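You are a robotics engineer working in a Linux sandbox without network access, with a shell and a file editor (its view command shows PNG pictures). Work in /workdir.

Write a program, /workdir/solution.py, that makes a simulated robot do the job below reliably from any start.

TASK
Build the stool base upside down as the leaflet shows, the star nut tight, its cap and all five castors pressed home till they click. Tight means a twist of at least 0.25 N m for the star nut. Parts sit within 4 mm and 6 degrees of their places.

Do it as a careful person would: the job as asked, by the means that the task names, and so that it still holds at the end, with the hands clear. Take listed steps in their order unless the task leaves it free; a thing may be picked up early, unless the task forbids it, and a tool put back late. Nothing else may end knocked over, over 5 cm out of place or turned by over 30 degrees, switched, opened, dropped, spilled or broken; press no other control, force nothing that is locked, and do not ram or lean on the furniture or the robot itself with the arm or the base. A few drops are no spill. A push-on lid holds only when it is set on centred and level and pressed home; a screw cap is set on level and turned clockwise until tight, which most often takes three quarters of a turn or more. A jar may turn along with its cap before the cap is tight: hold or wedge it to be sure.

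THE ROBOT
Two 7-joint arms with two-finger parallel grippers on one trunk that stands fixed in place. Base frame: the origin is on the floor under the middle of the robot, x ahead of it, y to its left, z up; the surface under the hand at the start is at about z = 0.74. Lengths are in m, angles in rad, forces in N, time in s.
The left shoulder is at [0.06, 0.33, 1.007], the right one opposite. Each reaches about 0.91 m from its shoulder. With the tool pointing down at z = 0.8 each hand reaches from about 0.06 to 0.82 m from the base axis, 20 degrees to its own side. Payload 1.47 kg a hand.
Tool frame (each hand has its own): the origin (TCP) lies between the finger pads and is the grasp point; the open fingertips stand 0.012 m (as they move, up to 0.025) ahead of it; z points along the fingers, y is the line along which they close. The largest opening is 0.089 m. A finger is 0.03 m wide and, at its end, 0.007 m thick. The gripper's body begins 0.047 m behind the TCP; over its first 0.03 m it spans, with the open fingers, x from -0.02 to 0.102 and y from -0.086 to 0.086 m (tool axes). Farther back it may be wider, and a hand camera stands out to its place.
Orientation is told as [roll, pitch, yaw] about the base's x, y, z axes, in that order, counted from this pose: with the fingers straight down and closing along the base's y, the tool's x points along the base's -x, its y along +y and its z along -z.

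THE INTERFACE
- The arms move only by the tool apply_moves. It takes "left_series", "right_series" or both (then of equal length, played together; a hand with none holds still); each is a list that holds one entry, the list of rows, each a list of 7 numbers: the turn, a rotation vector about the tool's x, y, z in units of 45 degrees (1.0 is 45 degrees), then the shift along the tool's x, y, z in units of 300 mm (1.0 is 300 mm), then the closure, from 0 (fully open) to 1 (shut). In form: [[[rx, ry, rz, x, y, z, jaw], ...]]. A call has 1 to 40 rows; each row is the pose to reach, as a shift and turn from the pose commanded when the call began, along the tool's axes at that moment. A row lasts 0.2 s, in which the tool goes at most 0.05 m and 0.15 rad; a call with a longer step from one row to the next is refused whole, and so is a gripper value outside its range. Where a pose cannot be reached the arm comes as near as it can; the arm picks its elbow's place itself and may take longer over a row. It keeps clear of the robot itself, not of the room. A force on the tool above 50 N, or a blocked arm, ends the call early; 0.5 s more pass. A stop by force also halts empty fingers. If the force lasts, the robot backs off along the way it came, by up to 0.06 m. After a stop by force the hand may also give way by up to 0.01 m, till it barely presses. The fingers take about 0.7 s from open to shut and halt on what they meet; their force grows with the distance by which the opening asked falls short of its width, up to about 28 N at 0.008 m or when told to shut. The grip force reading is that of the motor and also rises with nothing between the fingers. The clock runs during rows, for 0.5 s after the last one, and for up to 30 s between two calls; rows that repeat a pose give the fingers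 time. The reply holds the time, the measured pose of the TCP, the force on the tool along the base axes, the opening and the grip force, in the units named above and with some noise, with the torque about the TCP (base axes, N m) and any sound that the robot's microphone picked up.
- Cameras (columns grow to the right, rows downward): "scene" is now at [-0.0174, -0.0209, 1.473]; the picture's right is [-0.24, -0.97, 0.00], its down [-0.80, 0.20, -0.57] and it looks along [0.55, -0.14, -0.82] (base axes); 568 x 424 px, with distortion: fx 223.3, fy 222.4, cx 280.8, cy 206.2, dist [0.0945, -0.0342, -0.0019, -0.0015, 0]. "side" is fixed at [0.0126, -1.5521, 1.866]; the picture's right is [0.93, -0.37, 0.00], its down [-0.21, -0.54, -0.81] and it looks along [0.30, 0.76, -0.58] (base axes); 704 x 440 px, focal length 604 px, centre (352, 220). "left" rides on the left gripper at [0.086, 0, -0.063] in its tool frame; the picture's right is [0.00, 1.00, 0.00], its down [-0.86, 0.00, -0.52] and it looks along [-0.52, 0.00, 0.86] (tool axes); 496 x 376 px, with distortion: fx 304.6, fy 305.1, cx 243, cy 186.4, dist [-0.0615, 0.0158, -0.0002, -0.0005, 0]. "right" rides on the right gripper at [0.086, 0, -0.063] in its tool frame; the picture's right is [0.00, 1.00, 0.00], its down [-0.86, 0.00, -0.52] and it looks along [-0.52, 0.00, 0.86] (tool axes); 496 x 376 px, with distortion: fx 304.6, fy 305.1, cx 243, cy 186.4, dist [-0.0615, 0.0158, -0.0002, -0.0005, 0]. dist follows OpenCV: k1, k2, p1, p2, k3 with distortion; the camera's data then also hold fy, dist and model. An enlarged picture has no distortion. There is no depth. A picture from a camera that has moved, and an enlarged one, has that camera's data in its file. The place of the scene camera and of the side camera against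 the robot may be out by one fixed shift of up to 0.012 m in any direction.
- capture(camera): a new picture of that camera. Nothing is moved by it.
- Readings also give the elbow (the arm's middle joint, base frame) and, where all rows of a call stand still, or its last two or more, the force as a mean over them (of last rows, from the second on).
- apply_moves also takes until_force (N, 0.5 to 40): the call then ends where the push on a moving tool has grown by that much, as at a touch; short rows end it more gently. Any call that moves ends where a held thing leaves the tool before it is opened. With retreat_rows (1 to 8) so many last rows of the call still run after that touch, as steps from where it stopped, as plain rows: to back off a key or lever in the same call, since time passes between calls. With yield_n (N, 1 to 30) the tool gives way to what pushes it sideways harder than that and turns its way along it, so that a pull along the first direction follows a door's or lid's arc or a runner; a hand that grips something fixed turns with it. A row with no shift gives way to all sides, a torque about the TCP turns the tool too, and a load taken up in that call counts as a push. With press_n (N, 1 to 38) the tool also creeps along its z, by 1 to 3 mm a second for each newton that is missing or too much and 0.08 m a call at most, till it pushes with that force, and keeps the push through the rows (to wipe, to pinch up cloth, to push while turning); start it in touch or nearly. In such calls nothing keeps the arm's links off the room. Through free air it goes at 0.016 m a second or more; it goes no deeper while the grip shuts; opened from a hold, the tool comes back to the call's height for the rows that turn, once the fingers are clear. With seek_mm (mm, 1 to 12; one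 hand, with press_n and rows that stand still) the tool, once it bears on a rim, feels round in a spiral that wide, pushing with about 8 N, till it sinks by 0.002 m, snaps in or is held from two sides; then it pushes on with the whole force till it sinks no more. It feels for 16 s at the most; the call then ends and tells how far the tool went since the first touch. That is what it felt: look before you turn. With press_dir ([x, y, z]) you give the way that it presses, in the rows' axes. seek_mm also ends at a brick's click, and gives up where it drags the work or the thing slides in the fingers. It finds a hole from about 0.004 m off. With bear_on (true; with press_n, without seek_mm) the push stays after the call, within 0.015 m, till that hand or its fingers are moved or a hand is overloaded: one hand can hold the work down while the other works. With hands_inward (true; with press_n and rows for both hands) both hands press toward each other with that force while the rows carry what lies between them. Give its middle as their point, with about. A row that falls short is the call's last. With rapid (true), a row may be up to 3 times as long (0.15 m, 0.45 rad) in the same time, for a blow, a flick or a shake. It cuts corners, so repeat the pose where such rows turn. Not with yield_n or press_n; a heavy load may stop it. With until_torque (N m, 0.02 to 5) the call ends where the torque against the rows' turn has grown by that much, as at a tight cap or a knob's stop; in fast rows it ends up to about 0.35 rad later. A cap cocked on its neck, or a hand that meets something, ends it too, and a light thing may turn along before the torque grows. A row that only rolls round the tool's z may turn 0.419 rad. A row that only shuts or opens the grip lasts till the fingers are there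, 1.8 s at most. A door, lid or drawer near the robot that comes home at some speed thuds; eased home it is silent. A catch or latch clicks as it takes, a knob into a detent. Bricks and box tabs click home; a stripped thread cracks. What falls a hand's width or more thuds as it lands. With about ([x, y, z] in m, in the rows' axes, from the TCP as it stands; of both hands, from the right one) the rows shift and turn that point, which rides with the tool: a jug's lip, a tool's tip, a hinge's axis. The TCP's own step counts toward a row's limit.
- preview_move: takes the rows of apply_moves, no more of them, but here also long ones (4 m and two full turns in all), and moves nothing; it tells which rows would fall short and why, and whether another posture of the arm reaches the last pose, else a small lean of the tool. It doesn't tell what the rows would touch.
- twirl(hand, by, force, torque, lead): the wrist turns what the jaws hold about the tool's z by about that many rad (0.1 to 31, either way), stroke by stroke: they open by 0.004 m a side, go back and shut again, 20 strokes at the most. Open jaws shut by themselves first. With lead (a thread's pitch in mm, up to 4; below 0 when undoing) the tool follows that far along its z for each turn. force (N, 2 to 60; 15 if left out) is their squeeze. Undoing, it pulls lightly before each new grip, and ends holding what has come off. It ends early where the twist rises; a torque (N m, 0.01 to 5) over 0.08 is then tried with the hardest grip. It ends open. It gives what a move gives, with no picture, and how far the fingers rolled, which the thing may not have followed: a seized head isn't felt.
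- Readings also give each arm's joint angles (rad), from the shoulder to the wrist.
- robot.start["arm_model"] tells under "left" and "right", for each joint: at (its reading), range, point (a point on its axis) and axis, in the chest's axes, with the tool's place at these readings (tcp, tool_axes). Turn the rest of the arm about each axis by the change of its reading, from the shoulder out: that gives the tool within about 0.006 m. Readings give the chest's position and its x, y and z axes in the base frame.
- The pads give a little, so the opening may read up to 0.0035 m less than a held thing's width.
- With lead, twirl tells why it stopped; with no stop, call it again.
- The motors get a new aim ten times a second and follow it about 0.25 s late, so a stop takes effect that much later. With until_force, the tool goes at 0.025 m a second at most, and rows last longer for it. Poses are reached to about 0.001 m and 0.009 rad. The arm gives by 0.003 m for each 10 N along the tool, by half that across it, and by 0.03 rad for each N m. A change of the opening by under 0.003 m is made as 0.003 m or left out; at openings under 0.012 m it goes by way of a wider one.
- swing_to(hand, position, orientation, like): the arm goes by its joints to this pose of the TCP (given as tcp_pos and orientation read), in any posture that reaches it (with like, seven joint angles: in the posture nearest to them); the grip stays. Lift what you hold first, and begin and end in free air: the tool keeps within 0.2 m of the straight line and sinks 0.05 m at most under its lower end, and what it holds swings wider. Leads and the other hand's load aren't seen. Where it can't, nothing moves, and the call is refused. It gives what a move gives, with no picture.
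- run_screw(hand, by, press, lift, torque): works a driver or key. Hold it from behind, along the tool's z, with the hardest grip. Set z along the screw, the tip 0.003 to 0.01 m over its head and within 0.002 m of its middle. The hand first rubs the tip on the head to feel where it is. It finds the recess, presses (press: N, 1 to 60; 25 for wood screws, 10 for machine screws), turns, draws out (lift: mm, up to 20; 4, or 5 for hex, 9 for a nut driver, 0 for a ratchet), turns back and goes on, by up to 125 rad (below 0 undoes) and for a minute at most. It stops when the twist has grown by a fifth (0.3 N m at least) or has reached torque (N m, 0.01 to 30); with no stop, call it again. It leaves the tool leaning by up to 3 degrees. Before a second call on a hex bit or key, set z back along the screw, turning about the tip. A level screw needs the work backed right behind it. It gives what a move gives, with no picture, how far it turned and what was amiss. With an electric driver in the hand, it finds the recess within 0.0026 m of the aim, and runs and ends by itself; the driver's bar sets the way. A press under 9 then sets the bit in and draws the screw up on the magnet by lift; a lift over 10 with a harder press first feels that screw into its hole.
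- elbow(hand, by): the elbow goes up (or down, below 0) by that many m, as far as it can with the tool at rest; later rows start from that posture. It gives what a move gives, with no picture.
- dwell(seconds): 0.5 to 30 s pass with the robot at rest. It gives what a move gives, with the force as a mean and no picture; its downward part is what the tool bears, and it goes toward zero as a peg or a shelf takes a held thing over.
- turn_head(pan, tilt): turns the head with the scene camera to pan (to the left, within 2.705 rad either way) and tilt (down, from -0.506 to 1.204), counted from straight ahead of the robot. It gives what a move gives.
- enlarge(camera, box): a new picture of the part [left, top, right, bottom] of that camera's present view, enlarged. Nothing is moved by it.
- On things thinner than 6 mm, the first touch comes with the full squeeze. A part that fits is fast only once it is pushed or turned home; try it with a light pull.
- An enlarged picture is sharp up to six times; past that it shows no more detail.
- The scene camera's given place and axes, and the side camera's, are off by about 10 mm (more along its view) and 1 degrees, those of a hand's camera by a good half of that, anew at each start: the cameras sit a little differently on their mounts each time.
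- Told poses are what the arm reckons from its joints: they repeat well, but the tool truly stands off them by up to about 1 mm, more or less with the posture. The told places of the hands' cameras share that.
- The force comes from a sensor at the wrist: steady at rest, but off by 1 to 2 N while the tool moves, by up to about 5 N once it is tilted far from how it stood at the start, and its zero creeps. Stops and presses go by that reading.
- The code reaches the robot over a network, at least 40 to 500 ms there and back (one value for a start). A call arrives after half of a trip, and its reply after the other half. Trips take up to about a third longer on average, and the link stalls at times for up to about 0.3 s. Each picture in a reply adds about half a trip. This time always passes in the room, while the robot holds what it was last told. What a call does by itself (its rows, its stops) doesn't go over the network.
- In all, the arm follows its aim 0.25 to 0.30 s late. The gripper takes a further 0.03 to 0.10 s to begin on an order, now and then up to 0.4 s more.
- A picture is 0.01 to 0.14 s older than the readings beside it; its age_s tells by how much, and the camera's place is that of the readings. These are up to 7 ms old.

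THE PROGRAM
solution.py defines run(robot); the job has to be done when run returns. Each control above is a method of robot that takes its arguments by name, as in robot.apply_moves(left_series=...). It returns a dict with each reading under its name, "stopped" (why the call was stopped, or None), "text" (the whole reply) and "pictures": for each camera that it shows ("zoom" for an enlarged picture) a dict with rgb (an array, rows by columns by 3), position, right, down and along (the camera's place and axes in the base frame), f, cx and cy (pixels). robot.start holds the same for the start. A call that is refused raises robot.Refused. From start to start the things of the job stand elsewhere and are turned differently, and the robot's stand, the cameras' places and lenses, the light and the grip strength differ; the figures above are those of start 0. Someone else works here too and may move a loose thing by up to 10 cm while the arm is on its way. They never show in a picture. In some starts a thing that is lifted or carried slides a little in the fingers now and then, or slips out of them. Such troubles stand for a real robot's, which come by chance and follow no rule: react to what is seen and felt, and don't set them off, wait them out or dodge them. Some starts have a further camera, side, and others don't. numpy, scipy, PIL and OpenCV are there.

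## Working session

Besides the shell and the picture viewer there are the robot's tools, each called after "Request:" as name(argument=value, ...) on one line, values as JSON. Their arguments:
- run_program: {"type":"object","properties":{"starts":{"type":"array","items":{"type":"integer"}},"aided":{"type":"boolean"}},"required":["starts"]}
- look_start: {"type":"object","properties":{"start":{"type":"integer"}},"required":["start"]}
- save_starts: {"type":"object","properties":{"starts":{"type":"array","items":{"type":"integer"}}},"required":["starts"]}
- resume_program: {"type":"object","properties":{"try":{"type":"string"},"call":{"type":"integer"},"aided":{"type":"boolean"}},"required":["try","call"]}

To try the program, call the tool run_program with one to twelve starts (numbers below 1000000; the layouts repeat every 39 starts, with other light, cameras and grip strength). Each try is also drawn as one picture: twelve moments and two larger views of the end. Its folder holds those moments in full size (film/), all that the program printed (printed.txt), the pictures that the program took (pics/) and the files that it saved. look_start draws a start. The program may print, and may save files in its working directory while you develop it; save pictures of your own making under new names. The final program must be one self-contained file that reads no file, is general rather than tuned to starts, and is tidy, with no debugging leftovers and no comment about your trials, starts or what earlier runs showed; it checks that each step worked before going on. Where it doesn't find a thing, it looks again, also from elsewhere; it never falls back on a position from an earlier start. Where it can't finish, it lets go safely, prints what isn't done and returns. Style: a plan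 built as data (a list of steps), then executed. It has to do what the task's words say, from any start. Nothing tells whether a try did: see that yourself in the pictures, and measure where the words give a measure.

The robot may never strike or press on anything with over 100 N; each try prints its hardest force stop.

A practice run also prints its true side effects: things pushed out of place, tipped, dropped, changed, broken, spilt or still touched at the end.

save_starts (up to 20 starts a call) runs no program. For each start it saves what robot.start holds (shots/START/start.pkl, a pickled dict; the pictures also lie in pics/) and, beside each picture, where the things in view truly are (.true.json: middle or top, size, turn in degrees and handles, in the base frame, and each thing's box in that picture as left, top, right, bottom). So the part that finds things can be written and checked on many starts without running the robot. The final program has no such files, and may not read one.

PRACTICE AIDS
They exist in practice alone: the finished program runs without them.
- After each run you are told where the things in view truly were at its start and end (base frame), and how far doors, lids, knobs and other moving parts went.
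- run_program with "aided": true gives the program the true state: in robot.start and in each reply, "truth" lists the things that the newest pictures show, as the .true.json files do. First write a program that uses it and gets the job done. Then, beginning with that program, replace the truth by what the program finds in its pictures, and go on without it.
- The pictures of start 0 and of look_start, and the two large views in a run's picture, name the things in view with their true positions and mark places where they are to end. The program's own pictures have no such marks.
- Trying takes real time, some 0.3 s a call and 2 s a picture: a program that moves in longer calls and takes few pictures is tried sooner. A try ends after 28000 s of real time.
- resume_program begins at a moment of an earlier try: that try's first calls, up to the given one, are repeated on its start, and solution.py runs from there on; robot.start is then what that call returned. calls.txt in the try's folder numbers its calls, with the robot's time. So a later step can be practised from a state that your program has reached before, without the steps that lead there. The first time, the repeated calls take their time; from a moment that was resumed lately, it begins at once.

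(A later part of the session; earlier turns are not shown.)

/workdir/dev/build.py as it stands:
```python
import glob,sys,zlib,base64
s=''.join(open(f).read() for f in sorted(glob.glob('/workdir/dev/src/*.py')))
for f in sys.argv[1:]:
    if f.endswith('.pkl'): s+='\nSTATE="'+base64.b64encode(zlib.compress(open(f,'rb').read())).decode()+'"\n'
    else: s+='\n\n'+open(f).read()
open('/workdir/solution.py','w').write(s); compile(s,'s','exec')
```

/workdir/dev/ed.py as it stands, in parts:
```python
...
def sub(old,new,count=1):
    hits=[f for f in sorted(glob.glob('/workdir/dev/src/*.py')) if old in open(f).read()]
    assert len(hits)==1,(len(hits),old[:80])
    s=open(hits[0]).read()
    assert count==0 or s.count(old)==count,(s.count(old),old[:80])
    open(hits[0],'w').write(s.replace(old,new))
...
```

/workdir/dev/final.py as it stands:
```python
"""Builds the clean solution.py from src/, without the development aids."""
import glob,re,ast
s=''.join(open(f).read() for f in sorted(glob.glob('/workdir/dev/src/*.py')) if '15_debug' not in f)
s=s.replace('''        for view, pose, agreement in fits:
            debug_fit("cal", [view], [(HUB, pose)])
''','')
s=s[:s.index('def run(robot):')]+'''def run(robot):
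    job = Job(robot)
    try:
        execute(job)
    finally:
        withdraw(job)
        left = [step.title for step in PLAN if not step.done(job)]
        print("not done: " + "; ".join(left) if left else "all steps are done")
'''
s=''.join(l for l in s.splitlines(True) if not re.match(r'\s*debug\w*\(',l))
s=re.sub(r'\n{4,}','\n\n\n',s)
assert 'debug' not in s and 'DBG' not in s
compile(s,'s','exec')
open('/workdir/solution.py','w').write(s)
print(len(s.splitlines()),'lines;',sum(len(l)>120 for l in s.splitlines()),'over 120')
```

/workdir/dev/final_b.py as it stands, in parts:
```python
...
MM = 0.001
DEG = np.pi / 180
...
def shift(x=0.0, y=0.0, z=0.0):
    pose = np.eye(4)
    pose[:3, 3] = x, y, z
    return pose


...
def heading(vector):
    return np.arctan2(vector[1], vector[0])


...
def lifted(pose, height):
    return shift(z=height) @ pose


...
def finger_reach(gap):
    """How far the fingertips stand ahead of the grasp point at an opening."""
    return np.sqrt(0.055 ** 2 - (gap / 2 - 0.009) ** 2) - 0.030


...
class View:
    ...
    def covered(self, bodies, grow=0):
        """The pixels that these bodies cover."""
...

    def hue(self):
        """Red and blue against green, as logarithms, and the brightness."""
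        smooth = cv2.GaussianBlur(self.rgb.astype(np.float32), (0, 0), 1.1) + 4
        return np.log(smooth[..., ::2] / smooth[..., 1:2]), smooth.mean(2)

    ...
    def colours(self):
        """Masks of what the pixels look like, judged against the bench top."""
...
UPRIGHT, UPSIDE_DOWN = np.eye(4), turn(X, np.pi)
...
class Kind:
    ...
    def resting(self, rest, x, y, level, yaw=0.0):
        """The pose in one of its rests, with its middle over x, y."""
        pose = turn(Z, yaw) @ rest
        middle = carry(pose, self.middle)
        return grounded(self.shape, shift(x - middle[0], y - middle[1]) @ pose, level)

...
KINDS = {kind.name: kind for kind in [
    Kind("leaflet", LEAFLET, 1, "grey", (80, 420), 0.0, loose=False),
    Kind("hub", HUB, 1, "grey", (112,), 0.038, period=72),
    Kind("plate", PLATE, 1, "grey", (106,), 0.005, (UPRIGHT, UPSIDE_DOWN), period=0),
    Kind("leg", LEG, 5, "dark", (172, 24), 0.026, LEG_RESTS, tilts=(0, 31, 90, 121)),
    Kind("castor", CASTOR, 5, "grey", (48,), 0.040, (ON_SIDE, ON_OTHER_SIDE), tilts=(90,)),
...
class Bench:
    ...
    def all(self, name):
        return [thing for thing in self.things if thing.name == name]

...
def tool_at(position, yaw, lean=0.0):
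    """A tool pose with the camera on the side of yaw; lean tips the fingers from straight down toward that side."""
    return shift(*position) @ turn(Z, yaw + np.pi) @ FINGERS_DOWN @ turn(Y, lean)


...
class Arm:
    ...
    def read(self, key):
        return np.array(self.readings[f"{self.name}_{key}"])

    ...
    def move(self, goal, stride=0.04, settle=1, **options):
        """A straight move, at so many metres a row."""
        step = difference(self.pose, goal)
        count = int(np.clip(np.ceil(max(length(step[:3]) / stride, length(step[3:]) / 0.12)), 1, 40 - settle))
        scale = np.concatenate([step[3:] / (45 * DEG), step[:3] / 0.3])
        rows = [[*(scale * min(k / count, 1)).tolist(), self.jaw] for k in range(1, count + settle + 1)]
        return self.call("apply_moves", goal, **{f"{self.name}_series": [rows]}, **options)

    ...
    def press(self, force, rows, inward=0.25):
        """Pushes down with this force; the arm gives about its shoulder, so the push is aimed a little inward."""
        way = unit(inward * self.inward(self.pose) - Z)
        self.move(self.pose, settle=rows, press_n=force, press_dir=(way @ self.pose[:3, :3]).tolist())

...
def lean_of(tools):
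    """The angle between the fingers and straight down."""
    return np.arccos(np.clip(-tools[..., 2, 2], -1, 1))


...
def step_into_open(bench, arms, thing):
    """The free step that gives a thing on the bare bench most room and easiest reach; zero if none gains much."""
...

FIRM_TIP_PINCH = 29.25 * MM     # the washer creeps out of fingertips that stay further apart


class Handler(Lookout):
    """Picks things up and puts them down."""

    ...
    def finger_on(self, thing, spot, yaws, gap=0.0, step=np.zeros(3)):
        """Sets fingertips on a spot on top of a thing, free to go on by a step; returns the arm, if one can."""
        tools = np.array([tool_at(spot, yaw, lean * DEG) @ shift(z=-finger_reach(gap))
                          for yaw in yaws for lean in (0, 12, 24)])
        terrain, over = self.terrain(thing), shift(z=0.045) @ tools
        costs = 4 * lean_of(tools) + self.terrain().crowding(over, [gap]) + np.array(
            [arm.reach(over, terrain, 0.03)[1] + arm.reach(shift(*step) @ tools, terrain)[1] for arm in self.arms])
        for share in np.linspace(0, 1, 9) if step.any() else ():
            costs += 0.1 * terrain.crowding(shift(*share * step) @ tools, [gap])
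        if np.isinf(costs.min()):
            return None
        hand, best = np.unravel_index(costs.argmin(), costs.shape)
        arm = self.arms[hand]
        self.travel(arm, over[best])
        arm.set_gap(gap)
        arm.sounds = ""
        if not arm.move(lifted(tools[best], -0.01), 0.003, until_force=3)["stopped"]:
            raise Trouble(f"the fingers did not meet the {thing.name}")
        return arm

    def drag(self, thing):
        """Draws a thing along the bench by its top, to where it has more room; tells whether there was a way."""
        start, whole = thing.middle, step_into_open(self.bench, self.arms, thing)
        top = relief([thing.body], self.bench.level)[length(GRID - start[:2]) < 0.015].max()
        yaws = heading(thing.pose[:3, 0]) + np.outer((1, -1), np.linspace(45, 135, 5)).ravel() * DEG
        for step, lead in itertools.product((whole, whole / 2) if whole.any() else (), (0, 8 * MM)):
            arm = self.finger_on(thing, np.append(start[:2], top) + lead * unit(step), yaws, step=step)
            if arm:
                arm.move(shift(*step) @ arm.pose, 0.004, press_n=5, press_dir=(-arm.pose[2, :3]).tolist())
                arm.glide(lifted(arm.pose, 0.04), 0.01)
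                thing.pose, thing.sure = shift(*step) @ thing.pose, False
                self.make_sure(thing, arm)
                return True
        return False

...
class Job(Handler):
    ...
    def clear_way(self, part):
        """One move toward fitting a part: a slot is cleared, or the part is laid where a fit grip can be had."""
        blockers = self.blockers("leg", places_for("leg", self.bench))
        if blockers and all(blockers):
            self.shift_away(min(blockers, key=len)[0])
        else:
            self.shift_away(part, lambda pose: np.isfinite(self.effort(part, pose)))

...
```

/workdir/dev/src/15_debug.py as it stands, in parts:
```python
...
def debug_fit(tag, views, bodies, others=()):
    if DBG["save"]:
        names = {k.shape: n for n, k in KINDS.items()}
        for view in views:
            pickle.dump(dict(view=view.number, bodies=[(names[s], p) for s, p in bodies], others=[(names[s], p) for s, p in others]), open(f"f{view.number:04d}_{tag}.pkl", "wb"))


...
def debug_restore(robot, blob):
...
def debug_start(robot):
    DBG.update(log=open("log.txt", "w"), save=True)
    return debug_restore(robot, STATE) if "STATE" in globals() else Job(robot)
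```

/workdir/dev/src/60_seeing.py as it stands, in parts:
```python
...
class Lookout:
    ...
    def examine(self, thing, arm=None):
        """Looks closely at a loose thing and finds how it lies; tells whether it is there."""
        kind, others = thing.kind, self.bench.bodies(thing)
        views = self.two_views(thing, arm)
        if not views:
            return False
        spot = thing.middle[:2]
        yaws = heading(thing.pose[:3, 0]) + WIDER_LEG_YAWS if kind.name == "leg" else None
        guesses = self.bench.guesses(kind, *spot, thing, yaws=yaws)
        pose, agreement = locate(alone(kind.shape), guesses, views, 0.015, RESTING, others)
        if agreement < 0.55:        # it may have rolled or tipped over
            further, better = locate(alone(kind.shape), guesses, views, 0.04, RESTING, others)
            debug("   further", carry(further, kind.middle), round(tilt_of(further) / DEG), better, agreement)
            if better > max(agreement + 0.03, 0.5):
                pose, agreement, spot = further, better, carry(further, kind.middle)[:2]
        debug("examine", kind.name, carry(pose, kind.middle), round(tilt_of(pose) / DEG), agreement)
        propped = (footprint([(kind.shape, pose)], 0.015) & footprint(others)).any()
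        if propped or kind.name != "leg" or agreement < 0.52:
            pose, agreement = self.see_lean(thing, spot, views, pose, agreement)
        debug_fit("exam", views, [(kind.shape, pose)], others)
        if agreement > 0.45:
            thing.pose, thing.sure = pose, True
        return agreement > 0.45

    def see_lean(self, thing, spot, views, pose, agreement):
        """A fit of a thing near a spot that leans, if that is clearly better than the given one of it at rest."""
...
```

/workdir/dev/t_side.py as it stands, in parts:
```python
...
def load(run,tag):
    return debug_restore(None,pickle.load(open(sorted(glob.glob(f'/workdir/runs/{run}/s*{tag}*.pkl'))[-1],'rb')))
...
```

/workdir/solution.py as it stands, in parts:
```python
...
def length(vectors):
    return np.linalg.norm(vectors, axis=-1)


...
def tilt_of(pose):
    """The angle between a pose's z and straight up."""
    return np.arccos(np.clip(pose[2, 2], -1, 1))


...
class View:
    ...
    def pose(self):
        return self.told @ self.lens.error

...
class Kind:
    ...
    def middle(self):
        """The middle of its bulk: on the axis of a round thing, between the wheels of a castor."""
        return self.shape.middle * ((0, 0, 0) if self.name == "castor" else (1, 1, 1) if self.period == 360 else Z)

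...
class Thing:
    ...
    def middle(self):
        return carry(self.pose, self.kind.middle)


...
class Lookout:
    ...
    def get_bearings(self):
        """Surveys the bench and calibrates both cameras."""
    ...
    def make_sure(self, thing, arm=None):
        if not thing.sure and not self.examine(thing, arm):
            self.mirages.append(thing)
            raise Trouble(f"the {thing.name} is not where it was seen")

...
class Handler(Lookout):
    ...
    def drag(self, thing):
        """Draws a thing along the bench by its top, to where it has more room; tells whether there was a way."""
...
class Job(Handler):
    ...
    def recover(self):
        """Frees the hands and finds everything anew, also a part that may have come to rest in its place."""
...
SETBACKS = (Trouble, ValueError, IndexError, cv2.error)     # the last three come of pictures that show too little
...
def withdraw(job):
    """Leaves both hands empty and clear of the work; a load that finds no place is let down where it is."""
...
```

View /workdir/dev/m.png

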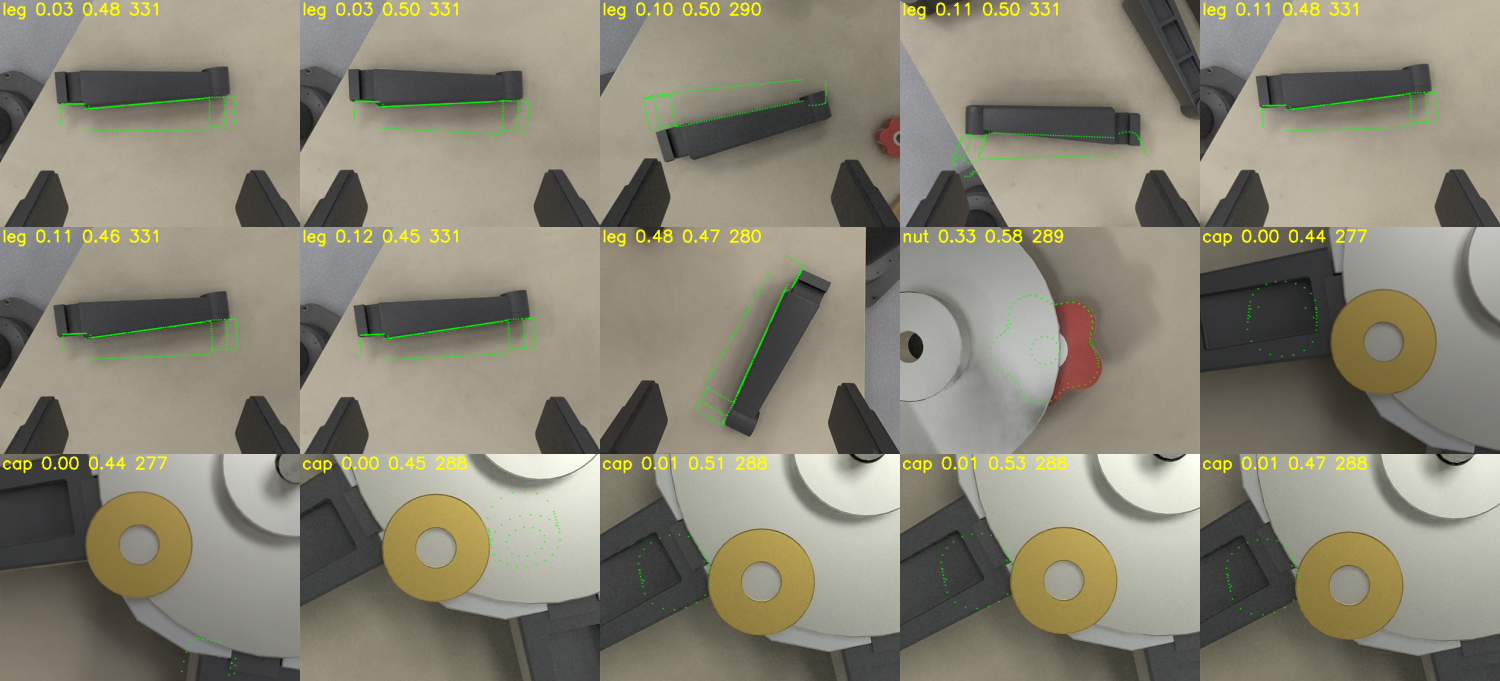

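```bash
cd /workdir/dev; cp -r src src_old12; cat ed.py; cat > e12.py <<'E'
from ed import *
sub('''        debug_fit("exam", views, [(kind.shape, pose)], others)
        if agreement > 0.45:
            thing.pose, thing.sure = pose, True
        return agreement > 0.45
''','''        debug_fit("exam", views, [(kind.shape, pose)], others)
        found = agreement > 0.45 and any(view.share_of(kind.colour, (kind.shape, pose)) > 0.3 for view in views)
        if found:
            thing.pose, thing.sure = pose, True
        return found
''')
sub('''    def hue(self):
''','''    def share_of(self, colour, body):
        """The share of the pixels covered by a body that have a colour."""
        face = self.covered([body]) & ~self.covered([self.fingers])
        return (self.colours[colour] & face).sum() / max(face.sum(), 1)

    def hue(self):
''')
sub('''        tools = np.array([tool_at(spot, yaw, lean * DEG) @ shift(z=-finger_reach(gap))
                          for yaw in yaws for lean in (0, 12, 24)])
''','''        touches = TOUCHES + CORNER_TOUCHES if step.any() else TOUCHES
        tools = np.array([tool_at(spot, yaw, lean * DEG) @ shift(off_middle * MM, 0, -finger_reach(gap))
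                          for yaw in yaws for lean, off_middle in touches])
''')
sub('''        if not arm.move(lifted(tools[best], -0.01), 0.003, until_force=3)["stopped"]:''',
'''        if not arm.move(lifted(tools[best], -0.016), 0.003, until_force=3)["stopped"]:''')
sub('''FIRM_TIP_PINCH = 29.25 * MM     # the washer creeps out of fingertips that stay further apart
''','''FIRM_TIP_PINCH = 29.25 * MM     # the washer creeps out of fingertips that stay further apart
# Ways to set the fingertips on a spot: their lean in degrees, and how many mm off their middle they touch.
TOUCHES = ((0, 0), (12, 0), (24, 0))
CORNER_TOUCHES = ((38, 15), (46, 15), (54, 15))     # these reach further, and will do for dragging
''')
E
python3 e12.py; cat > t_far2.py <<'E'
from t_side import *
job=debug_restore(None,pickle.load(open('/workdir/runs/030_start315/s0199_leg_done.pkl','rb')));b=job.bench
leg=[t for t in b.all('leg') if t.free][0]
class Stop(Exception): pass
def trav(arm,goal):
    print('   ',arm.name,goal[:3,3],'lean',round(lean_of(goal)/DEG),'dir',round(heading(goal[:3,2])/DEG)); raise Stop
job.travel=trav
for x,y,yaw in [(0.921,0.38,97),(0.88,0.40,90),(0.90,0.42,80),(0.935,0.40,90),(0.95,0.40,90),(0.90,0.5,110),(0.9,0.48,60),(0.92,0.42,135),(0.92,0.42,0),(0.9,-0.4,90),(0.88,-0.5,70)]:
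    leg.pose=KINDS['leg'].resting(UPRIGHT,x,y,b.level,yaw*DEG);leg.sure=True
    t0=time.time();print(x,y,yaw,step_into_open(b,job.arms,leg))
    try: job.clear_way(leg)
    except Stop: pass
    except Trouble as e: print('   ',e)
    print('    ',round(time.time()-t0,1))
E
python3 t_far2.py
```

```text
import glob
def sub(old,new,count=1):
    hits=[f for f in sorted(glob.glob('/workdir/dev/src/*.py')) if old in open(f).read()]
    assert len(hits)==1,(len(hits),old[:80])
    s=open(hits[0]).read()
    assert count==0 or s.count(old)==count,(s.count(old),old[:80])
    open(hits[0],'w').write(s.replace(old,new))
def between(start,end,new):
    hits=[f for f in sorted(glob.glob('/workdir/dev/src/*.py')) if start in open(f).read()]
    assert len(hits)==1,(len(hits),start)
    s=open(hits[0]).read();a=s.index(start);b=s.index(end,a+1) if end else len(s)
    open(hits[0],'w').write(s[:a]+new+s[b:])
0.921 0.38 97 [-0.099  0.014  0.   ]
    left [0.914 0.382 0.845] lean 46 dir -16
     8.9
0.88 0.4 90 [-0.094 -0.012  0.   ]
aside leg [0.88   0.4    0.7585] -> [0.566  0.4    0.7585] 0
plan leg [0.566  0.4    0.7585] 1.44
pick leg left cost 5 lean 24 24 slope 0.4067 open 0.05676 [ 0.028  -0.0105  0.0386]
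    the robot refused apply_moves: 'NoneType' object has no attribute 'apply_moves'
     6.9
0.9 0.42 80 [-0.094 -0.034  0.   ]
    left [0.897 0.419 0.846] lean 38 dir 12
     6.2
0.935 0.4 90 [-0.1  0.   0. ]
    left [0.928 0.4   0.845] lean 46 dir 0
     5.7
0.95 0.4 90 [-0.1  0.   0. ]
    left [0.939 0.4   0.844] lean 54 dir 0
     5.4
0.9 0.5 110 [-0.094 -0.034  0.   ]
    left [0.897 0.499 0.846] lean 38 dir 20
     5.5
0.9 0.48 60 [-0.099  0.013  0.   ]
aside leg [0.9    0.48   0.7585] -> [0.566  0.408  0.7585] 0
plan leg [0.566  0.408  0.7585] 1.44
pick leg left cost 3.583 lean 45.86 45.86 slope 0.1736 open 0.05752 [ 0.0078 -0.0042  0.0564]
    the robot refused apply_moves: 'NoneType' object has no attribute 'apply_moves'
     5.3
0.92 0.42 135 [-0.099 -0.013  0.   ]
aside leg [0.92   0.42   0.7585] -> [0.566  0.408  0.7585] 0
plan leg [0.566  0.408  0.7585] 1.44
pick leg left cost 7.58 lean 47.45 47.45 slope 0.2924 open 0.05235 [-0.0094 -0.0085  0.0638]
    the robot refused apply_moves: 'NoneType' object has no attribute 'apply_moves'
     5.8
0.92 0.42 0 [-0.099  0.013  0.   ]
aside leg [0.92   0.42   0.7585] -> [0.566  0.408  0.7585] 0
plan leg [0.566  0.408  0.7585] 1.44
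pick leg left cost 1.692 lean 30 30 slope 0 open 0.04552 [0.02  0.    0.053]
    the robot refused apply_moves: 'NoneType' object has no attribute 'apply_moves'
     6.1
0.9 -0.4 90 [-0.097  0.026  0.   ]
    right [ 0.897 -0.399  0.846] lean 38 dir -23
     6.9
0.88 -0.5 70 [-0.089  0.046  0.   ]
    right [ 0.877 -0.5    0.846] lean 38 dir 2
     6.6
```

```bash
cd /workdir/dev; cat > x_far.py <<'E'
def run(robot):
    global step_into_open, TOUCHES
    job = debug_start(robot)
    job.get_bearings()
    b = job.bench
    natural, upright = step_into_open, TOUCHES
    leg = max(b.all("leg"), key=lambda t: t.middle[0])
    spot = leg.middle
    for target in (0.92, 0.935, 0.90, 0.945):
        try:
            leg = min(b.all("leg"), key=lambda t: length(t.middle - spot))
            job.make_sure(leg)
            spot = leg.middle
            step_into_open = lambda bench, arms, thing: np.array([target - thing.middle[0], max(0, 0.42 - thing.middle[1]), 0])
            pushed = job.drag(leg)
            spot = leg.middle
            print("pushed", pushed, leg.middle.round(3), "tilt", round(tilt_of(leg.pose) / DEG), "yaw", round(heading(leg.pose[:3, 0]) / DEG))
            step_into_open = natural
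            pulled = job.drag(leg)
            spot = leg.middle
            print("  pulled", pulled, leg.middle.round(3), "tilt", round(tilt_of(leg.pose) / DEG), "yaw", round(heading(leg.pose[:3, 0]) / DEG))
        except SETBACKS as trouble:
            print("  TROUBLE", trouble)
            step_into_open = natural
            try:
                job.recover()
            except SETBACKS as trouble:
                print("  TROUBLE2", trouble)
    TOUCHES = ()
    for name in ("nut", "cap", "castor"):
        try:
            thing = max(b.all(name), key=lambda t: t.middle[0])
            job.make_sure(thing)
            before = thing.middle
            step_into_open = lambda bench, arms, thing: np.array([-0.03, 0, 0])
            print(name, job.drag(thing), (thing.middle - before).round(3), round(tilt_of(thing.pose) / DEG))
        except SETBACKS as trouble:
            print("  TROUBLE", trouble)
            job.recover()
    withdraw(job)
E
python3 build.py x_far.py
```

```text
(no output)
```

Request:
run_program(starts=[354,357], aided=true)

```text
start 354: the program ran to its end; ended at 653 s after 276 calls; force stops 0; side effects: none; picture: runs/033_start354/film.png
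truly, at the start (base frame, m): base hub middle [0.527, 0.017, 0.778], turned -76.0 degrees; base leg middle [0.372, 0.35, 0.759], turned -93.0 degrees; base leg middle [0.448, 0.158, 0.759], turned -176.0 degrees; base leg middle [0.426, 0.385, 0.759], turned 88.0 degrees; base leg middle [0.849, 0.425, 0.759], turned 84.0 degrees; base leg middle [0.612, 0.403, 0.759], turned 110.0 degrees; clamp plate middle [0.729, -0.33, 0.747], turned 82.0 degrees; hub washer middle [0.707, 0.236, 0.759], turned -102.0 degrees; star nut middle [0.626, 0.181, 0.747], turned -103.0 degrees; grey castor middle [0.602, -0.165, 0.764], turned -84.0 degrees; grey castor middle [0.43, -0.46, 0.764], turned 30.0 degrees; grey castor middle [0.66, 0.056, 0.764], turned 157.0 degrees; grey castor middle [0.418, -0.102, 0.764], turned 91.0 degrees; grey castor middle [0.658, -0.468, 0.764], turned -38.0 degrees; castor block middle [0.496, -0.325, 0.754], turned -90.0 degrees
truly, at the end (base frame, m): base hub middle [0.527, 0.017, 0.778], turned -76.0 degrees; base leg middle [0.372, 0.35, 0.759], turned -93.0 degrees; base leg middle [0.448, 0.158, 0.759], turned -176.0 degrees; base leg middle [0.426, 0.385, 0.759], turned 88.0 degrees; base leg middle [0.953, 0.406, 0.759], turned 58.0 degrees; base leg middle [0.907, 0.432, 0.759], turned 44.0 degrees; clamp plate middle [0.729, -0.33, 0.747], turned 82.0 degrees; hub washer middle [0.735, 0.235, 0.759], turned -140.0 degrees; star nut middle [0.596, 0.181, 0.747], turned -103.0 degrees; grey castor middle [0.602, -0.165, 0.764], turned -84.0 degrees; grey castor middle [0.43, -0.46, 0.764], turned 30.0 degrees; grey castor middle [0.631, 0.056, 0.764], turned 157.0 degrees; grey castor middle [0.418, -0.102, 0.764], turned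 91.0 degrees; grey castor middle [0.658, -0.468, 0.764], turned -38.0 degrees; castor block middle [0.496, -0.325, 0.754], turned -90.0 degrees
pushed True [0.917 0.423 0.759] tilt 0 yaw 87
  pulled True [0.822 0.401 0.759] tilt 0 yaw 94
pushed True [0.894 0.412 0.759] tilt 0 yaw 99
  TROUBLE the leg is not where it was seen
pushed True [0.9   0.419 0.759] tilt 0 yaw 101
  TROUBLE the leg is not where it was seen
  TROUBLE the leg is not where it was seen
nut True [-0.03  -0.001 -0.   ] 0
cap False [0. 0. 0.] 0
castor True [-0.029  0.     0.   ] 90

start 357: the program crashed; ended at 57 s after 28 calls; force stops 0; side effects: none; picture: runs/033_start357/film.png
truly, at the start (base frame, m): base hub middle [0.484, 0.031, 0.778], turned -90.0 degrees; base leg middle [0.71, 0.176, 0.759], turned 4.0 degrees; base leg middle [0.391, 0.275, 0.759], turned 83.0 degrees; base leg middle [0.54, 0.203, 0.759], turned 59.0 degrees; base leg middle [0.876, 0.291, 0.759], turned 97.0 degrees; base leg middle [0.569, 0.394, 0.759], turned 103.0 degrees; clamp plate middle [0.647, -0.059, 0.747], turned -52.0 degrees; hub washer middle [0.759, 0.322, 0.759], turned -89.0 degrees; star nut middle [0.443, 0.421, 0.747], turned -82.0 degrees; thread cap middle [0.651, 0.368, 0.746], turned -93.0 degrees; grey castor middle [0.425, -0.467, 0.764], turned -78.0 degrees; grey castor middle [0.501, -0.475, 0.764], turned 123.0 degrees; grey castor middle [0.646, -0.283, 0.764], turned 179.0 degrees; grey castor middle [0.708, -0.447, 0.764], turned 179.0 degrees; grey castor middle [0.551, -0.248, 0.779], turned -91.0 degrees; castor block middle [0.496, -0.325, 0.754], turned -90.0 degrees
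truly, at the end (base frame, m): base hub middle [0.451, -0.056, 0.778], turned -87.0 degrees; base leg middle [0.71, 0.176, 0.759], turned 4.0 degrees; base leg middle [0.391, 0.275, 0.759], turned 83.0 degrees; base leg middle [0.54, 0.203, 0.759], turned 59.0 degrees; base leg middle [0.876, 0.291, 0.759], turned 97.0 degrees; base leg middle [0.569, 0.394, 0.759], turned 103.0 degrees; clamp plate middle [0.647, -0.059, 0.747], turned -52.0 degrees; hub washer middle [0.759, 0.322, 0.759], turned -89.0 degrees; star nut middle [0.443, 0.421, 0.747], turned -82.0 degrees; thread cap middle [0.651, 0.368, 0.746], turned -93.0 degrees; grey castor middle [0.425, -0.467, 0.764], turned -78.0 degrees; grey castor middle [0.501, -0.475, 0.764], turned 123.0 degrees; grey castor middle [0.646, -0.283, 0.764], turned 179.0 degrees; grey castor middle [0.708, -0.447, 0.764], turned 179.0 degrees; grey castor middle [0.551, -0.248, 0.779], turned -91.0 degrees; castor block middle [0.496, -0.325, 0.754], turned -90.0 degrees
Traceback (most recent call last):
  File "solution.py", line 2607, in run
    job.get_bearings()
    ~~~~~~~~~~~~~~~~^^
  File "solution.py", line 1852, in get_bearings
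    bench.level = np.mean([self.calibrate_camera(arm, views) for arm in self.arms[::-1]])
                           ~~~~~~~~~~~~~~~~~~~~~^^^^^^^^^^^^
  File "solution.py", line 1836, in calibrate_camera
    raise Trouble("the hub was not seen well enough to calibrate on")
<run_path>.Trouble: the hub was not seen well enough to calibrate on
```

```bash
cd /workdir; grep -v "look\|SWING\|^way\|swing\|^found" runs/033_start354/log.txt | sed -n '8,120p' | cut -c1-230 | sed "s/'press_dir': \[[^]]*\]//"
```

```text
    #49 t=116.1 l apply  [0.9131, 0.4248, 0.8337] F [-0.1, 0.7, 0.8] M [-0.06, 0.07, -0.08] gap 0 22.7  
    #50 t=117.3 l apply  [0.9135, 0.4244, 0.8394] F [-0.1, 0.8, 0.7] M [-0.09, 0.07, -0.08] gap 0 22.5  
    #51 t=119.0 l apply  [0.9135, 0.4244, 0.8394] F [-0.2, 0.9, 0.6] M [-0.08, 0.05, -0.1] gap 0.0888 0.1  
    #52 t=120.3 l apply  [0.9134, 0.4243, 0.8657] F [-0.1, 1.3, 1.1] M [-0.13, 0.09, -0.14] gap 0.0888 0  
examine leg [0.9174 0.4225 0.7593] 0 0.6645
    #58 t=128.9 l apply  [0.9102, 0.4205, 0.8455] F [0.0, 0.7, 0.4] M [-0.09, 0.05, -0.06] gap 0.0888 0.1  
    #59 t=130.7 l apply  [0.9105, 0.4206, 0.8456] F [0.1, 0.7, 0.4] M [-0.09, 0.05, -0.07] gap 0 23.4  
    #60 t=135.1 l apply {'until_force': 3} [0.9111, 0.4203, 0.799] F [0.1, 0.7, 1.1] M [-0.1, 0.04, -0.08] gap 0 22.1 stopped in row 18 (left hand): the force on the tool changed by as much as was asked; the commanded pose now lie
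drag leg [0.9174 0.4225 0.7593] [-0.0977 -0.0215  0.    ] 0 left
    #61 t=141.2 l apply {'press_n': 5, } [0.814, 0.3993, 0.7989] F [1.1, 1.3, 4.5] M [-0.07, -0.01, -0.06] gap 0 22.5  
    #62 t=143.2 l apply  [0.8129, 0.3989, 0.8349] F [0.0, 0.7, 0.6] M [-0.11, 0.06, -0.08] gap 0 22.7  
    #63 t=144.3 l apply  [0.8138, 0.3991, 0.8392] F [-0.1, 0.7, 0.3] M [-0.08, 0.02, -0.08] gap 0 22.9  
    #64 t=146.1 l apply  [0.8138, 0.3992, 0.8392] F [-0.1, 0.6, 0.5] M [-0.07, 0.04, -0.07] gap 0.0888 0.1  
    #65 t=147.4 l apply  [0.8133, 0.3982, 0.8649] F [0.0, 0.8, 0.8] M [-0.12, 0.08, -0.07] gap 0.0888 0  
examine leg [0.8218 0.4006 0.7591] 0 0.6875
    #71 t=160.1 l apply  [0.811, 0.4001, 0.8452] F [0.0, 1.1, 1.0] M [-0.11, 0.12, -0.14] gap 0.0888 0  
    #72 t=161.9 l apply  [0.811, 0.4, 0.8448] F [-0.1, 1.2, 1.0] M [-0.12, 0.13, -0.14] gap 0 22.7  
    #73 t=166.3 l apply {'until_force': 3} [0.8117, 0.4001, 0.7982] F [0.2, 1.1, 1.2] M [-0.09, 0.08, -0.11] gap 0 23.2 stopped in row 19 (left hand): the force on the tool changed by as much as was asked; the commanded pose now l
drag leg [0.8218 0.4006 0.7591] [0.1132 0.0194 0.    ] 0 left
    #74 t=173.1 l apply {'press_n': 5, } [0.924, 0.4194, 0.7916] F [-0.1, 0.7, 1.1] M [-0.07, 0.13, -0.08] gap 0 23.1  
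    #75 t=174.8 l apply  [0.9243, 0.4192, 0.8322] F [-0.1, 1.0, 0.9] M [-0.1, 0.1, -0.13] gap 0 22.7  
    #76 t=176.6 l apply  [0.9242, 0.4194, 0.8321] F [-0.1, 1.2, 0.9] M [-0.12, 0.09, -0.15] gap 0.0888 0  
    #77 t=177.9 l apply  [0.9242, 0.4197, 0.8643] F [0.0, 1.3, 1.1] M [-0.11, 0.13, -0.16] gap 0.0888 0  
    #80 t=182.0 l apply  [0.8762, 0.4531, 0.8851] F [0.2, 1.3, 2.1] M [-0.02, 0.19, -0.13] gap 0.0888 0  
    #82 t=187.4 l apply  [0.8761, 0.3859, 0.864] F [0.4, 1.0, 0.6] M [-0.12, 0.09, -0.07] gap 0.0888 0  
   further [0.8935 0.4123 0.7593] 0 0.7232 0.3083
examine leg [0.8935 0.4123 0.7593] 0 0.7232
    #84 t=190.5 l apply  [0.8758, 0.3861, 0.8838] F [0.1, 0.8, 0.7] M [-0.12, 0.07, -0.07] gap 0.0888 0.1  
    #86 t=194.5 l apply  [0.8905, 0.413, 0.8468] F [0.3, 1.0, 1.0] M [-0.1, 0.13, -0.09] gap 0.0888 0.1  
    #87 t=196.3 l apply  [0.8905, 0.4129, 0.8467] F [0.2, 1.1, 1.1] M [-0.1, 0.13, -0.1] gap 0 19.4  
    #88 t=200.7 l apply {'until_force': 3} [0.8903, 0.4131, 0.7994] F [0.0, 1.3, 1.7] M [-0.12, 0.11, -0.1] gap 0 19.4 stopped in row 18 (left hand): the force on the tool changed by as much as was asked; the commanded pose now li
drag leg [0.8935 0.4123 0.7593] [-0.0987 -0.0163  0.    ] 0 left
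    #89 t=206.6 l apply {'press_n': 5, } [0.7916, 0.3964, 0.7712] F [0.2, 1.0, 1.0] M [-0.09, 0.12, -0.1] gap 0 19  
    #90 t=208.6 l apply  [0.7918, 0.3967, 0.8119] F [0.1, 1.1, 0.7] M [-0.12, 0.08, -0.11] gap 0 19.1  
    #91 t=210.3 l apply  [0.7918, 0.3968, 0.8117] F [0.1, 1.2, 0.7] M [-0.13, 0.08, -0.11] gap 0.0888 0.1  
    #92 t=211.8 l apply  [0.792, 0.3961, 0.8648] F [0.2, 1.1, 0.9] M [-0.12, 0.12, -0.1] gap 0.0888 0.1  
   further [0.7736 0.3551 0.7552] 90 0.127 0.08518
examine leg [0.781  0.3804 0.7557] 177 0.08518
   leaning [0.8385 0.4154 0.7974] 137 0.2047 0.07859
    #97 t=233.7 l apply  [0.7668, 0.3477, 0.9303] F [0.3, 0.8, 0.4] M [-0.12, 0.05, 0.0] gap 0.0888 0  
    #121 t=287.4 l apply  [0.8935, 0.413, 0.8456] F [0.4, 1.0, 1.2] M [-0.13, 0.17, -0.07] gap 0.0888 0.1  
    #122 t=289.1 l apply  [0.8938, 0.413, 0.846] F [0.2, 0.9, 1.1] M [-0.12, 0.13, -0.08] gap 0 23.4  
    #123 t=293.7 l apply {'until_force': 3} [0.8945, 0.4127, 0.7995] F [0.7, 1.0, 1.7] M [-0.14, 0.15, -0.07] gap 0 22.5 stopped in row 19 (left hand): the force on the tool changed by as much as was asked; the commanded pose now 
drag leg [0.8966 0.4131 0.759 ] [0.0034 0.0069 0.    ] 0 left
    #124 t=295.0 l apply {'press_n': 5, } [0.898, 0.419, 0.7994] F [0.5, 0.2, 4.4] M [-0.18, 0.16, -0.1] gap 0 23.1  
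    #125 t=296.9 l apply  [0.8975, 0.4196, 0.8365] F [0.1, 1.1, 1.1] M [-0.15, 0.11, -0.1] gap 0 22.7  
    #126 t=298.7 l apply  [0.8975, 0.4196, 0.8365] F [0.2, 0.9, 1.1] M [-0.13, 0.13, -0.08] gap 0.0888 0  
    #127 t=300.0 l apply  [0.8974, 0.4198, 0.8649] F [0.5, 0.9, 0.9] M [-0.12, 0.14, -0.07] gap 0.0888 0.1  
examine leg [0.9    0.4187 0.7592] 0 0.6652
    #133 t=309.5 l apply  [0.8968, 0.4192, 0.846] F [0.1, 0.6, 1.3] M [-0.05, 0.12, -0.04] gap 0.0888 0.1  
    #134 t=311.2 l apply  [0.897, 0.4191, 0.8465] F [0.2, 0.9, 1.1] M [-0.09, 0.12, -0.09] gap 0 22.8  
    #135 t=315.6 l apply {'until_force': 3} [0.8972, 0.4192, 0.7994] F [0.2, 1.2, 2.1] M [-0.12, 0.13, -0.09] gap 0 23 stopped in row 18 (left hand): the force on the tool changed by as much as was asked; the commanded pose now li
drag leg [0.9    0.4187 0.7592] [-0.0982 -0.0191  0.    ] 0 left
    #136 t=321.7 l apply {'press_n': 5, } [0.7988, 0.4005, 0.7779] F [0.4, 0.8, 1.3] M [-0.08, 0.17, -0.07] gap 0 22.6  
    #137 t=323.4 l apply  [0.7987, 0.4005, 0.8172] F [0.2, 1.2, 1.3] M [-0.12, 0.15, -0.1] gap 0 22.2  
    #138 t=325.2 l apply  [0.7988, 0.4005, 0.8171] F [0.1, 1.2, 1.3] M [-0.13, 0.14, -0.11] gap 0.0888 0  
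    #139 t=326.5 l apply  [0.7986, 0.4005, 0.8634] F [0.5, 1.2, 1.3] M [-0.13, 0.2, -0.11] gap 0.0888 0  
   further [0.7762 0.3655 0.7552] 90 0.08576 0.07254
examine leg [0.7853 0.4141 0.7557] 177 0.07254
   leaning [0.8184 0.3839 0.7926] 46 0.2272 0.09417
    #144 t=348.4 l apply  [0.7736, 0.3507, 0.9298] F [0.2, 0.8, 0.8] M [-0.15, 0.05, -0.02] gap 0.0888 0  
   further [ 0.7943 -0.6113  0.7552] 90 0.4719 0.4719
examine leg [ 0.7943 -0.6113  0.7552] 90 0.4719
   leaning [ 0.7903 -0.6106  0.7804] 91 0.6144 0.04279
   further [ 0.7619 -0.5876  0.7552] 90 0.5227 0.4782
examine leg [ 0.7619 -0.5876  0.7552] 90 0.5227
    #177 t=437.6 l apply  [0.6012, 0.4031, 0.8443] F [0.2, 1.0, 1.3] M [-0.1, 0.18, -0.12] gap 0.0888 0  
    #178 t=439.3 l apply  [0.6013, 0.403, 0.8444] F [0.3, 1.2, 1.3] M [-0.12, 0.2, -0.14] gap 0 22.6  
    #179 t=443.7 l apply {'until_force': 3} [0.6011, 0.4029, 0.7983] F [0.5, 1.3, 1.7] M [-0.12, 0.21, -0.12] gap 0 22.7 stopped in row 18 (left hand): the force on the tool changed by as much as was asked; the commanded pose now 
drag leg [0.612 0.402 0.759] [0.333 0.018 0.   ] 0 left
    #180 t=452.3 l apply {'press_n': 5, } [0.9316, 0.4224, 0.7937] F [0.0, 2.1, 1.3] M [-0.15, 0.18, -0.22] gap 0 22.3  ['left hand out of reach, approac
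    #181 t=454.3 l apply  [0.9323, 0.421, 0.8348] F [0.2, 1.1, 1.5] M [-0.1, 0.2, -0.13] gap 0 22.2  
    #182 t=456.0 l apply  [0.9323, 0.4212, 0.8355] F [0.3, 0.8, 1.3] M [-0.07, 0.2, -0.09] gap 0.0888 0.2  
    #183 t=457.9 l apply  [0.9321, 0.421, 0.8638] F [0.3, 1.1, 1.4] M [-0.11, 0.19, -0.12] gap 0.0888 0.1  
    #186 t=462.9 l apply  [0.8774, 0.4195, 0.9044] F [-0.1, 1.2, 0.7] M [-0.13, 0.1, -0.13] gap 0.0888 0  
    #188 t=466.7 l apply  [0.8858, 0.3862, 0.8642] F [0.5, 0.9, 0.9] M [-0.15, 0.15, -0.05] gap 0.0888 0.1  
   further [0.9892 0.4066 0.7591] 0 0.08546 0.1046
examine leg [0.9571 0.4108 0.7558] 177 0.1046
   leaning [0.9724 0.4068 0.7678] 101 0.162 0.0507
    #190 t=483.3 l apply  [0.8857, 0.386, 0.9237] F [0.3, 0.8, 0.6] M [-0.13, 0.09, -0.05] gap 0.0888 0.1  
    #213 t=537.6 l apply  [0.8789, 0.4352, 0.8609] F [-0.1, 0.8, 1.7] M [-0.01, 0.15, -0.05] gap 0.0888 0  
    #215 t=539.1 l apply  [0.879, 0.4347, 0.8844] F [-0.3, 0.6, 1.8] M [0.01, 0.14, -0.02] gap 0.0888 0.1  
    #217 t=543.7 l apply  [0.8788, 0.368, 0.8604] F [0.0, 0.9, 1.0] M [-0.15, 0.11, -0.07] gap 0.0888 0.1  
   further [0.9506 0.3936 0.7553] 90 0.3588 0.3592
examine leg [0.9506 0.3936 0.7553] 90 0.3592
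   leaning [0.9606 0.4031 0.7525] 75 0.545 0.01908
    #219 t=561.7 l apply  [0.8786, 0.3679, 0.9044] F [-0.2, 0.1, 0.6] M [-0.07, 0.06, -0.01] gap 0.0888 0.1  
    #221 t=565.2 l apply  [0.6055, 0.1448, 0.8302] F [0.3, 0.5, 0.5] M [-0.11, 0.07, 0.01] gap 0.0888 0.1  
    #223 t=566.8 l apply  [0.606, 0.1446, 0.863] F [0.0, 0.4, 0.3] M [-0.09, 0.02, 0.0] gap 0.0888 0.1  
    #225 t=569.8 l apply  [0.642, 0.2072, 0.8338] F [0.1, 0.5, 1.3] M [-0.04, -0.01, 0.02] gap 0.0888 0  
examine nut [0.6257 0.18   0.7471] 0 0.8077
   leaning [0.6258 0.1801 0.747 ] 0 0.81 0.000132
    #227 t=571.7 l apply  [0.6415, 0.2076, 0.8606] F [0.0, 0.5, 1.1] M [-0.04, 0.0, 0.0] gap 0.0888 0.1  
    #229 t=575.5 l apply  [0.6254, 0.1772, 0.8281] F [0.3, 0.2, 0.5] M [-0.08, 0.04, 0.04] gap 0.0888 0.1  
    #230 t=577.2 l apply  [0.6254, 0.1772, 0.828] F [0.4, 0.2, 0.5] M [-0.09, 0.06, 0.06] gap 0 22.6  
    #231 t=581.4 l apply {'until_force': 3} [0.6259, 0.1767, 0.7818] F [0.7, 0.3, 0.9] M [-0.07, 0.06, 0.06] gap 0 22 stopped in row 18 (left hand): the force on the tool changed by as much as was asked; the commanded pose now lie
drag nut [0.6257 0.18   0.7471] [-0.03  0.    0.  ] 0 left
    #232 t=583.9 l apply {'press_n': 5, } [0.5968, 0.1766, 0.7818] F [1.8, 0.4, 5.5] M [-0.08, 0.03, 0.02] gap 0 23  
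    #233 t=585.7 l apply  [0.5952, 0.1763, 0.819] F [0.3, 0.1, 0.5] M [-0.06, 0.04, 0.03] gap 0 22.7  
    #234 t=587.4 l apply  [0.5952, 0.1764, 0.8188] F [0.2, 0.2, 0.4] M [-0.07, 0.02, 0.01] gap 0.0888 0  
    #235 t=588.8 l apply  [0.5956, 0.1771, 0.8642] F [0.3, 0.3, 0.3] M [-0.06, 0.04, 0.03] gap 0.0888 0.1  
    #237 t=591.1 l apply  [0.5956, 0.139, 0.8311] F [0.5, 0.2, 0.5] M [-0.09, 0.06, 0.04] gap 0.0888 0.2  
    #239 t=592.7 l apply  [0.5957, 0.1386, 0.8634] F [0.3, 0.3, -0.3] M [-0.04, 0.05, 0.01] gap 0.0888 0  
    #241 t=595.6 l apply  [0.5801, 0.2083, 0.8345] F [-0.3, 0.7, 1.1] M [-0.08, 0.0, -0.01] gap 0.0888 0.1  
examine nut [0.5958 0.1794 0.747 ] 0 0.8131
   leaning [0.5958 0.1794 0.7469] 0 0.8159 0.0002934
    #243 t=597.4 l apply  [0.579, 0.2088, 0.8604] F [-0.5, 0.4, 1.1] M [-0.03, -0.04, 0.02] gap 0.0888 0.1  
    #245 t=600.6 l apply  [0.8769, 0.3806, 0.8487] F [0.3, 0.5, 0.9] M [-0.11, 0.1, -0.03] gap 0.0888 0.1  
    #247 t=602.1 l apply  [0.8773, 0.3805, 0.8648] F [-0.1, 0.8, 1.2] M [-0.16, 0.11, -0.06] gap 0.0888 0.3  
    #249 t=606.6 l apply  [0.8778, 0.438, 0.848] F [-0.2, 0.9, 1.5] M [-0.03, 0.12, -0.07] gap 0.0888 0  
examine cap [0.931  0.4185 0.746 ] 0 0.644
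   leaning [0.9311 0.4187 0.7453] 15 0.5315 0.003271
drag cap [0.931  0.4185 0.746 ] [-0.03  0.    0.  ] 0 None
```

```bash
cd /workdir/dev; cat > e13.py <<'E'
from ed import *
sub('''            if arm:
                arm.move(shift(*step) @ arm.pose, 0.004, press_n=5, press_dir=(-arm.pose[2, :3]).tolist())
''','''            if arm:
                arm.press(6, 6, inward=0)
                arm.move(shift(*step) @ arm.pose, 0.003, press_n=6, press_dir=(-arm.pose[2, :3]).tolist())
''')
E
python3 e13.py; python3 - <<'E'
s=open('/workdir/dev/x_far.py').read()
s=s.replace("    job.get_bearings()\n","    while not job.calibrated:\n        with suppress(Trouble):\n            job.get_bearings()\n").replace("(0.92, 0.935, 0.90, 0.945)","(0.92, 0.895, 0.905, 0.93, 0.89)")
s=s[:s.index("    TOUCHES = ()")]+"    withdraw(job)\n"
open('/workdir/dev/x_far.py','w').write(s)
E
python3 build.py x_far.py
```

```text
(no output)
```

Request:
run_program(starts=[354,315], aided=true)

```text
start 354: the program ran to its end; ended at 621 s after 243 calls; force stops 0; side effects: none; picture: runs/034_start354/film.png
truly, at the start (base frame, m): base hub middle [0.527, 0.017, 0.778], turned -76.0 degrees; base leg middle [0.372, 0.35, 0.759], turned -93.0 degrees; base leg middle [0.448, 0.158, 0.759], turned -176.0 degrees; base leg middle [0.426, 0.385, 0.759], turned 88.0 degrees; base leg middle [0.849, 0.425, 0.759], turned 84.0 degrees; base leg middle [0.612, 0.403, 0.759], turned 110.0 degrees; clamp plate middle [0.729, -0.33, 0.747], turned 82.0 degrees; hub washer middle [0.707, 0.236, 0.759], turned -102.0 degrees; star nut middle [0.626, 0.181, 0.747], turned -103.0 degrees; grey castor middle [0.602, -0.165, 0.764], turned -84.0 degrees; grey castor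 middle [0.43, -0.46, 0.764], turned 30.0 degrees; grey castor middle [0.66, 0.056, 0.764], turned 157.0 degrees; grey castor middle [0.418, -0.102, 0.764], turned 91.0 degrees; grey castor middle [0.658, -0.468, 0.764], turned -38.0 degrees; castor block middle [0.496, -0.325, 0.754], turned -90.0 degrees
truly, at the end (base frame, m): base hub middle [0.527, 0.017, 0.778], turned -76.0 degrees; base leg middle [0.372, 0.35, 0.759], turned -93.0 degrees; base leg middle [0.448, 0.158, 0.759], turned -176.0 degrees; base leg middle [0.426, 0.385, 0.759], turned 88.0 degrees; base leg middle [0.957, 0.431, 0.755], turned 93.0 degrees; base leg middle [0.883, 0.427, 0.759], turned 53.0 degrees; clamp plate middle [0.729, -0.33, 0.747], turned 82.0 degrees; hub washer middle [0.726, 0.256, 0.759], turned -153.0 degrees; star nut middle [0.626, 0.181, 0.747], turned -103.0 degrees; grey castor middle [0.602, -0.165, 0.764], turned -84.0 degrees; grey castor middle [0.43, -0.46, 0.764], turned 30.0 degrees; grey castor middle [0.66, 0.056, 0.764], turned 157.0 degrees; grey castor middle [0.418, -0.102, 0.764], turned 91.0 degrees; grey castor middle [0.658, -0.468, 0.764], turned -38.0 degrees; castor block middle [0.496, -0.325, 0.754], turned -90.0 degrees
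pushed True [0.92  0.422 0.759] tilt 0 yaw 94
  TROUBLE the leg is not where it was seen
pushed True [0.895 0.42  0.755] tilt 90 yaw 100
  pulled True [0.799 0.402 0.755] tilt 90 yaw 98
pushed True [0.905 0.42  0.755] tilt 90 yaw 105
  pulled True [0.807 0.406 0.755] tilt 90 yaw 111
  TROUBLE the left hand did not get where it was sent (out of reach)
  TROUBLE the leg is not where it was seen

start 315: the program ran to its end; ended at 687 s after 283 calls; force stops 0; side effects: none; picture: runs/034_start315/film.png
truly, at the start (base frame, m): base hub middle [0.527, 0.017, 0.778], turned -75.0 degrees; base leg middle [0.372, 0.35, 0.759], turned -93.0 degrees; base leg middle [0.448, 0.158, 0.759], turned -176.0 degrees; base leg middle [0.426, 0.385, 0.759], turned 88.0 degrees; base leg middle [0.849, 0.425, 0.759], turned 84.0 degrees; base leg middle [0.612, 0.403, 0.759], turned 110.0 degrees; clamp plate middle [0.729, -0.33, 0.747], turned 82.0 degrees; hub washer middle [0.707, 0.236, 0.759], turned -102.0 degrees; star nut middle [0.626, 0.181, 0.747], turned -103.0 degrees; thread cap middle [0.702, 0.479, 0.746], turned 116.0 degrees; grey castor middle [0.602, -0.165, 0.764], turned -84.0 degrees; grey castor middle [0.43, -0.46, 0.764], turned 30.0 degrees; grey castor middle [0.66, 0.056, 0.764], turned 157.0 degrees; grey castor middle [0.418, -0.102, 0.764], turned 91.0 degrees; grey castor middle [0.658, -0.468, 0.764], turned -38.0 degrees; castor block middle [0.496, -0.325, 0.754], turned -90.0 degrees
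truly, at the end (base frame, m): base hub middle [0.527, 0.017, 0.778], turned -75.0 degrees; base leg middle [0.372, 0.35, 0.759], turned -93.0 degrees; base leg middle [0.448, 0.158, 0.759], turned -176.0 degrees; base leg middle [0.426, 0.385, 0.759], turned 88.0 degrees; base leg middle [0.965, 0.438, 0.759], turned 103.0 degrees; base leg middle [0.795, 0.438, 0.755], turned 109.0 degrees; clamp plate middle [0.729, -0.33, 0.747], turned 82.0 degrees; hub washer middle [0.733, 0.29, 0.759], turned -176.0 degrees; star nut middle [0.626, 0.181, 0.747], turned -103.0 degrees; thread cap middle [0.932, 0.49, 0.746], turned 150.0 degrees; grey castor middle [0.602, -0.165, 0.764], turned -84.0 degrees; grey castor middle [0.43, -0.46, 0.764], turned 30.0 degrees; grey castor middle [0.66, 0.056, 0.764], turned 157.0 degrees; grey castor middle [0.418, -0.102, 0.764], turned 91.0 degrees; grey castor middle [0.658, -0.468, 0.764], turned -38.0 degrees; castor block middle [0.496, -0.325, 0.754], turned -90.0 degrees
pushed True [0.919 0.427 0.759] tilt 0 yaw 89
  pulled True [0.82  0.414 0.759] tilt 0 yaw 100
pushed True [0.896 0.419 0.759] tilt 0 yaw 111
  TROUBLE the leg is not where it was seen
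pushed True [0.907 0.426 0.759] tilt 0 yaw 110
  TROUBLE the leg is not where it was seen
pushed True [0.928 0.421 0.759] tilt 0 yaw 108
  TROUBLE the leg is not where it was seen
pushed True [0.89  0.421 0.756] tilt 90 yaw 109
  pulled True [0.793 0.438 0.755] tilt 90 yaw 109
```

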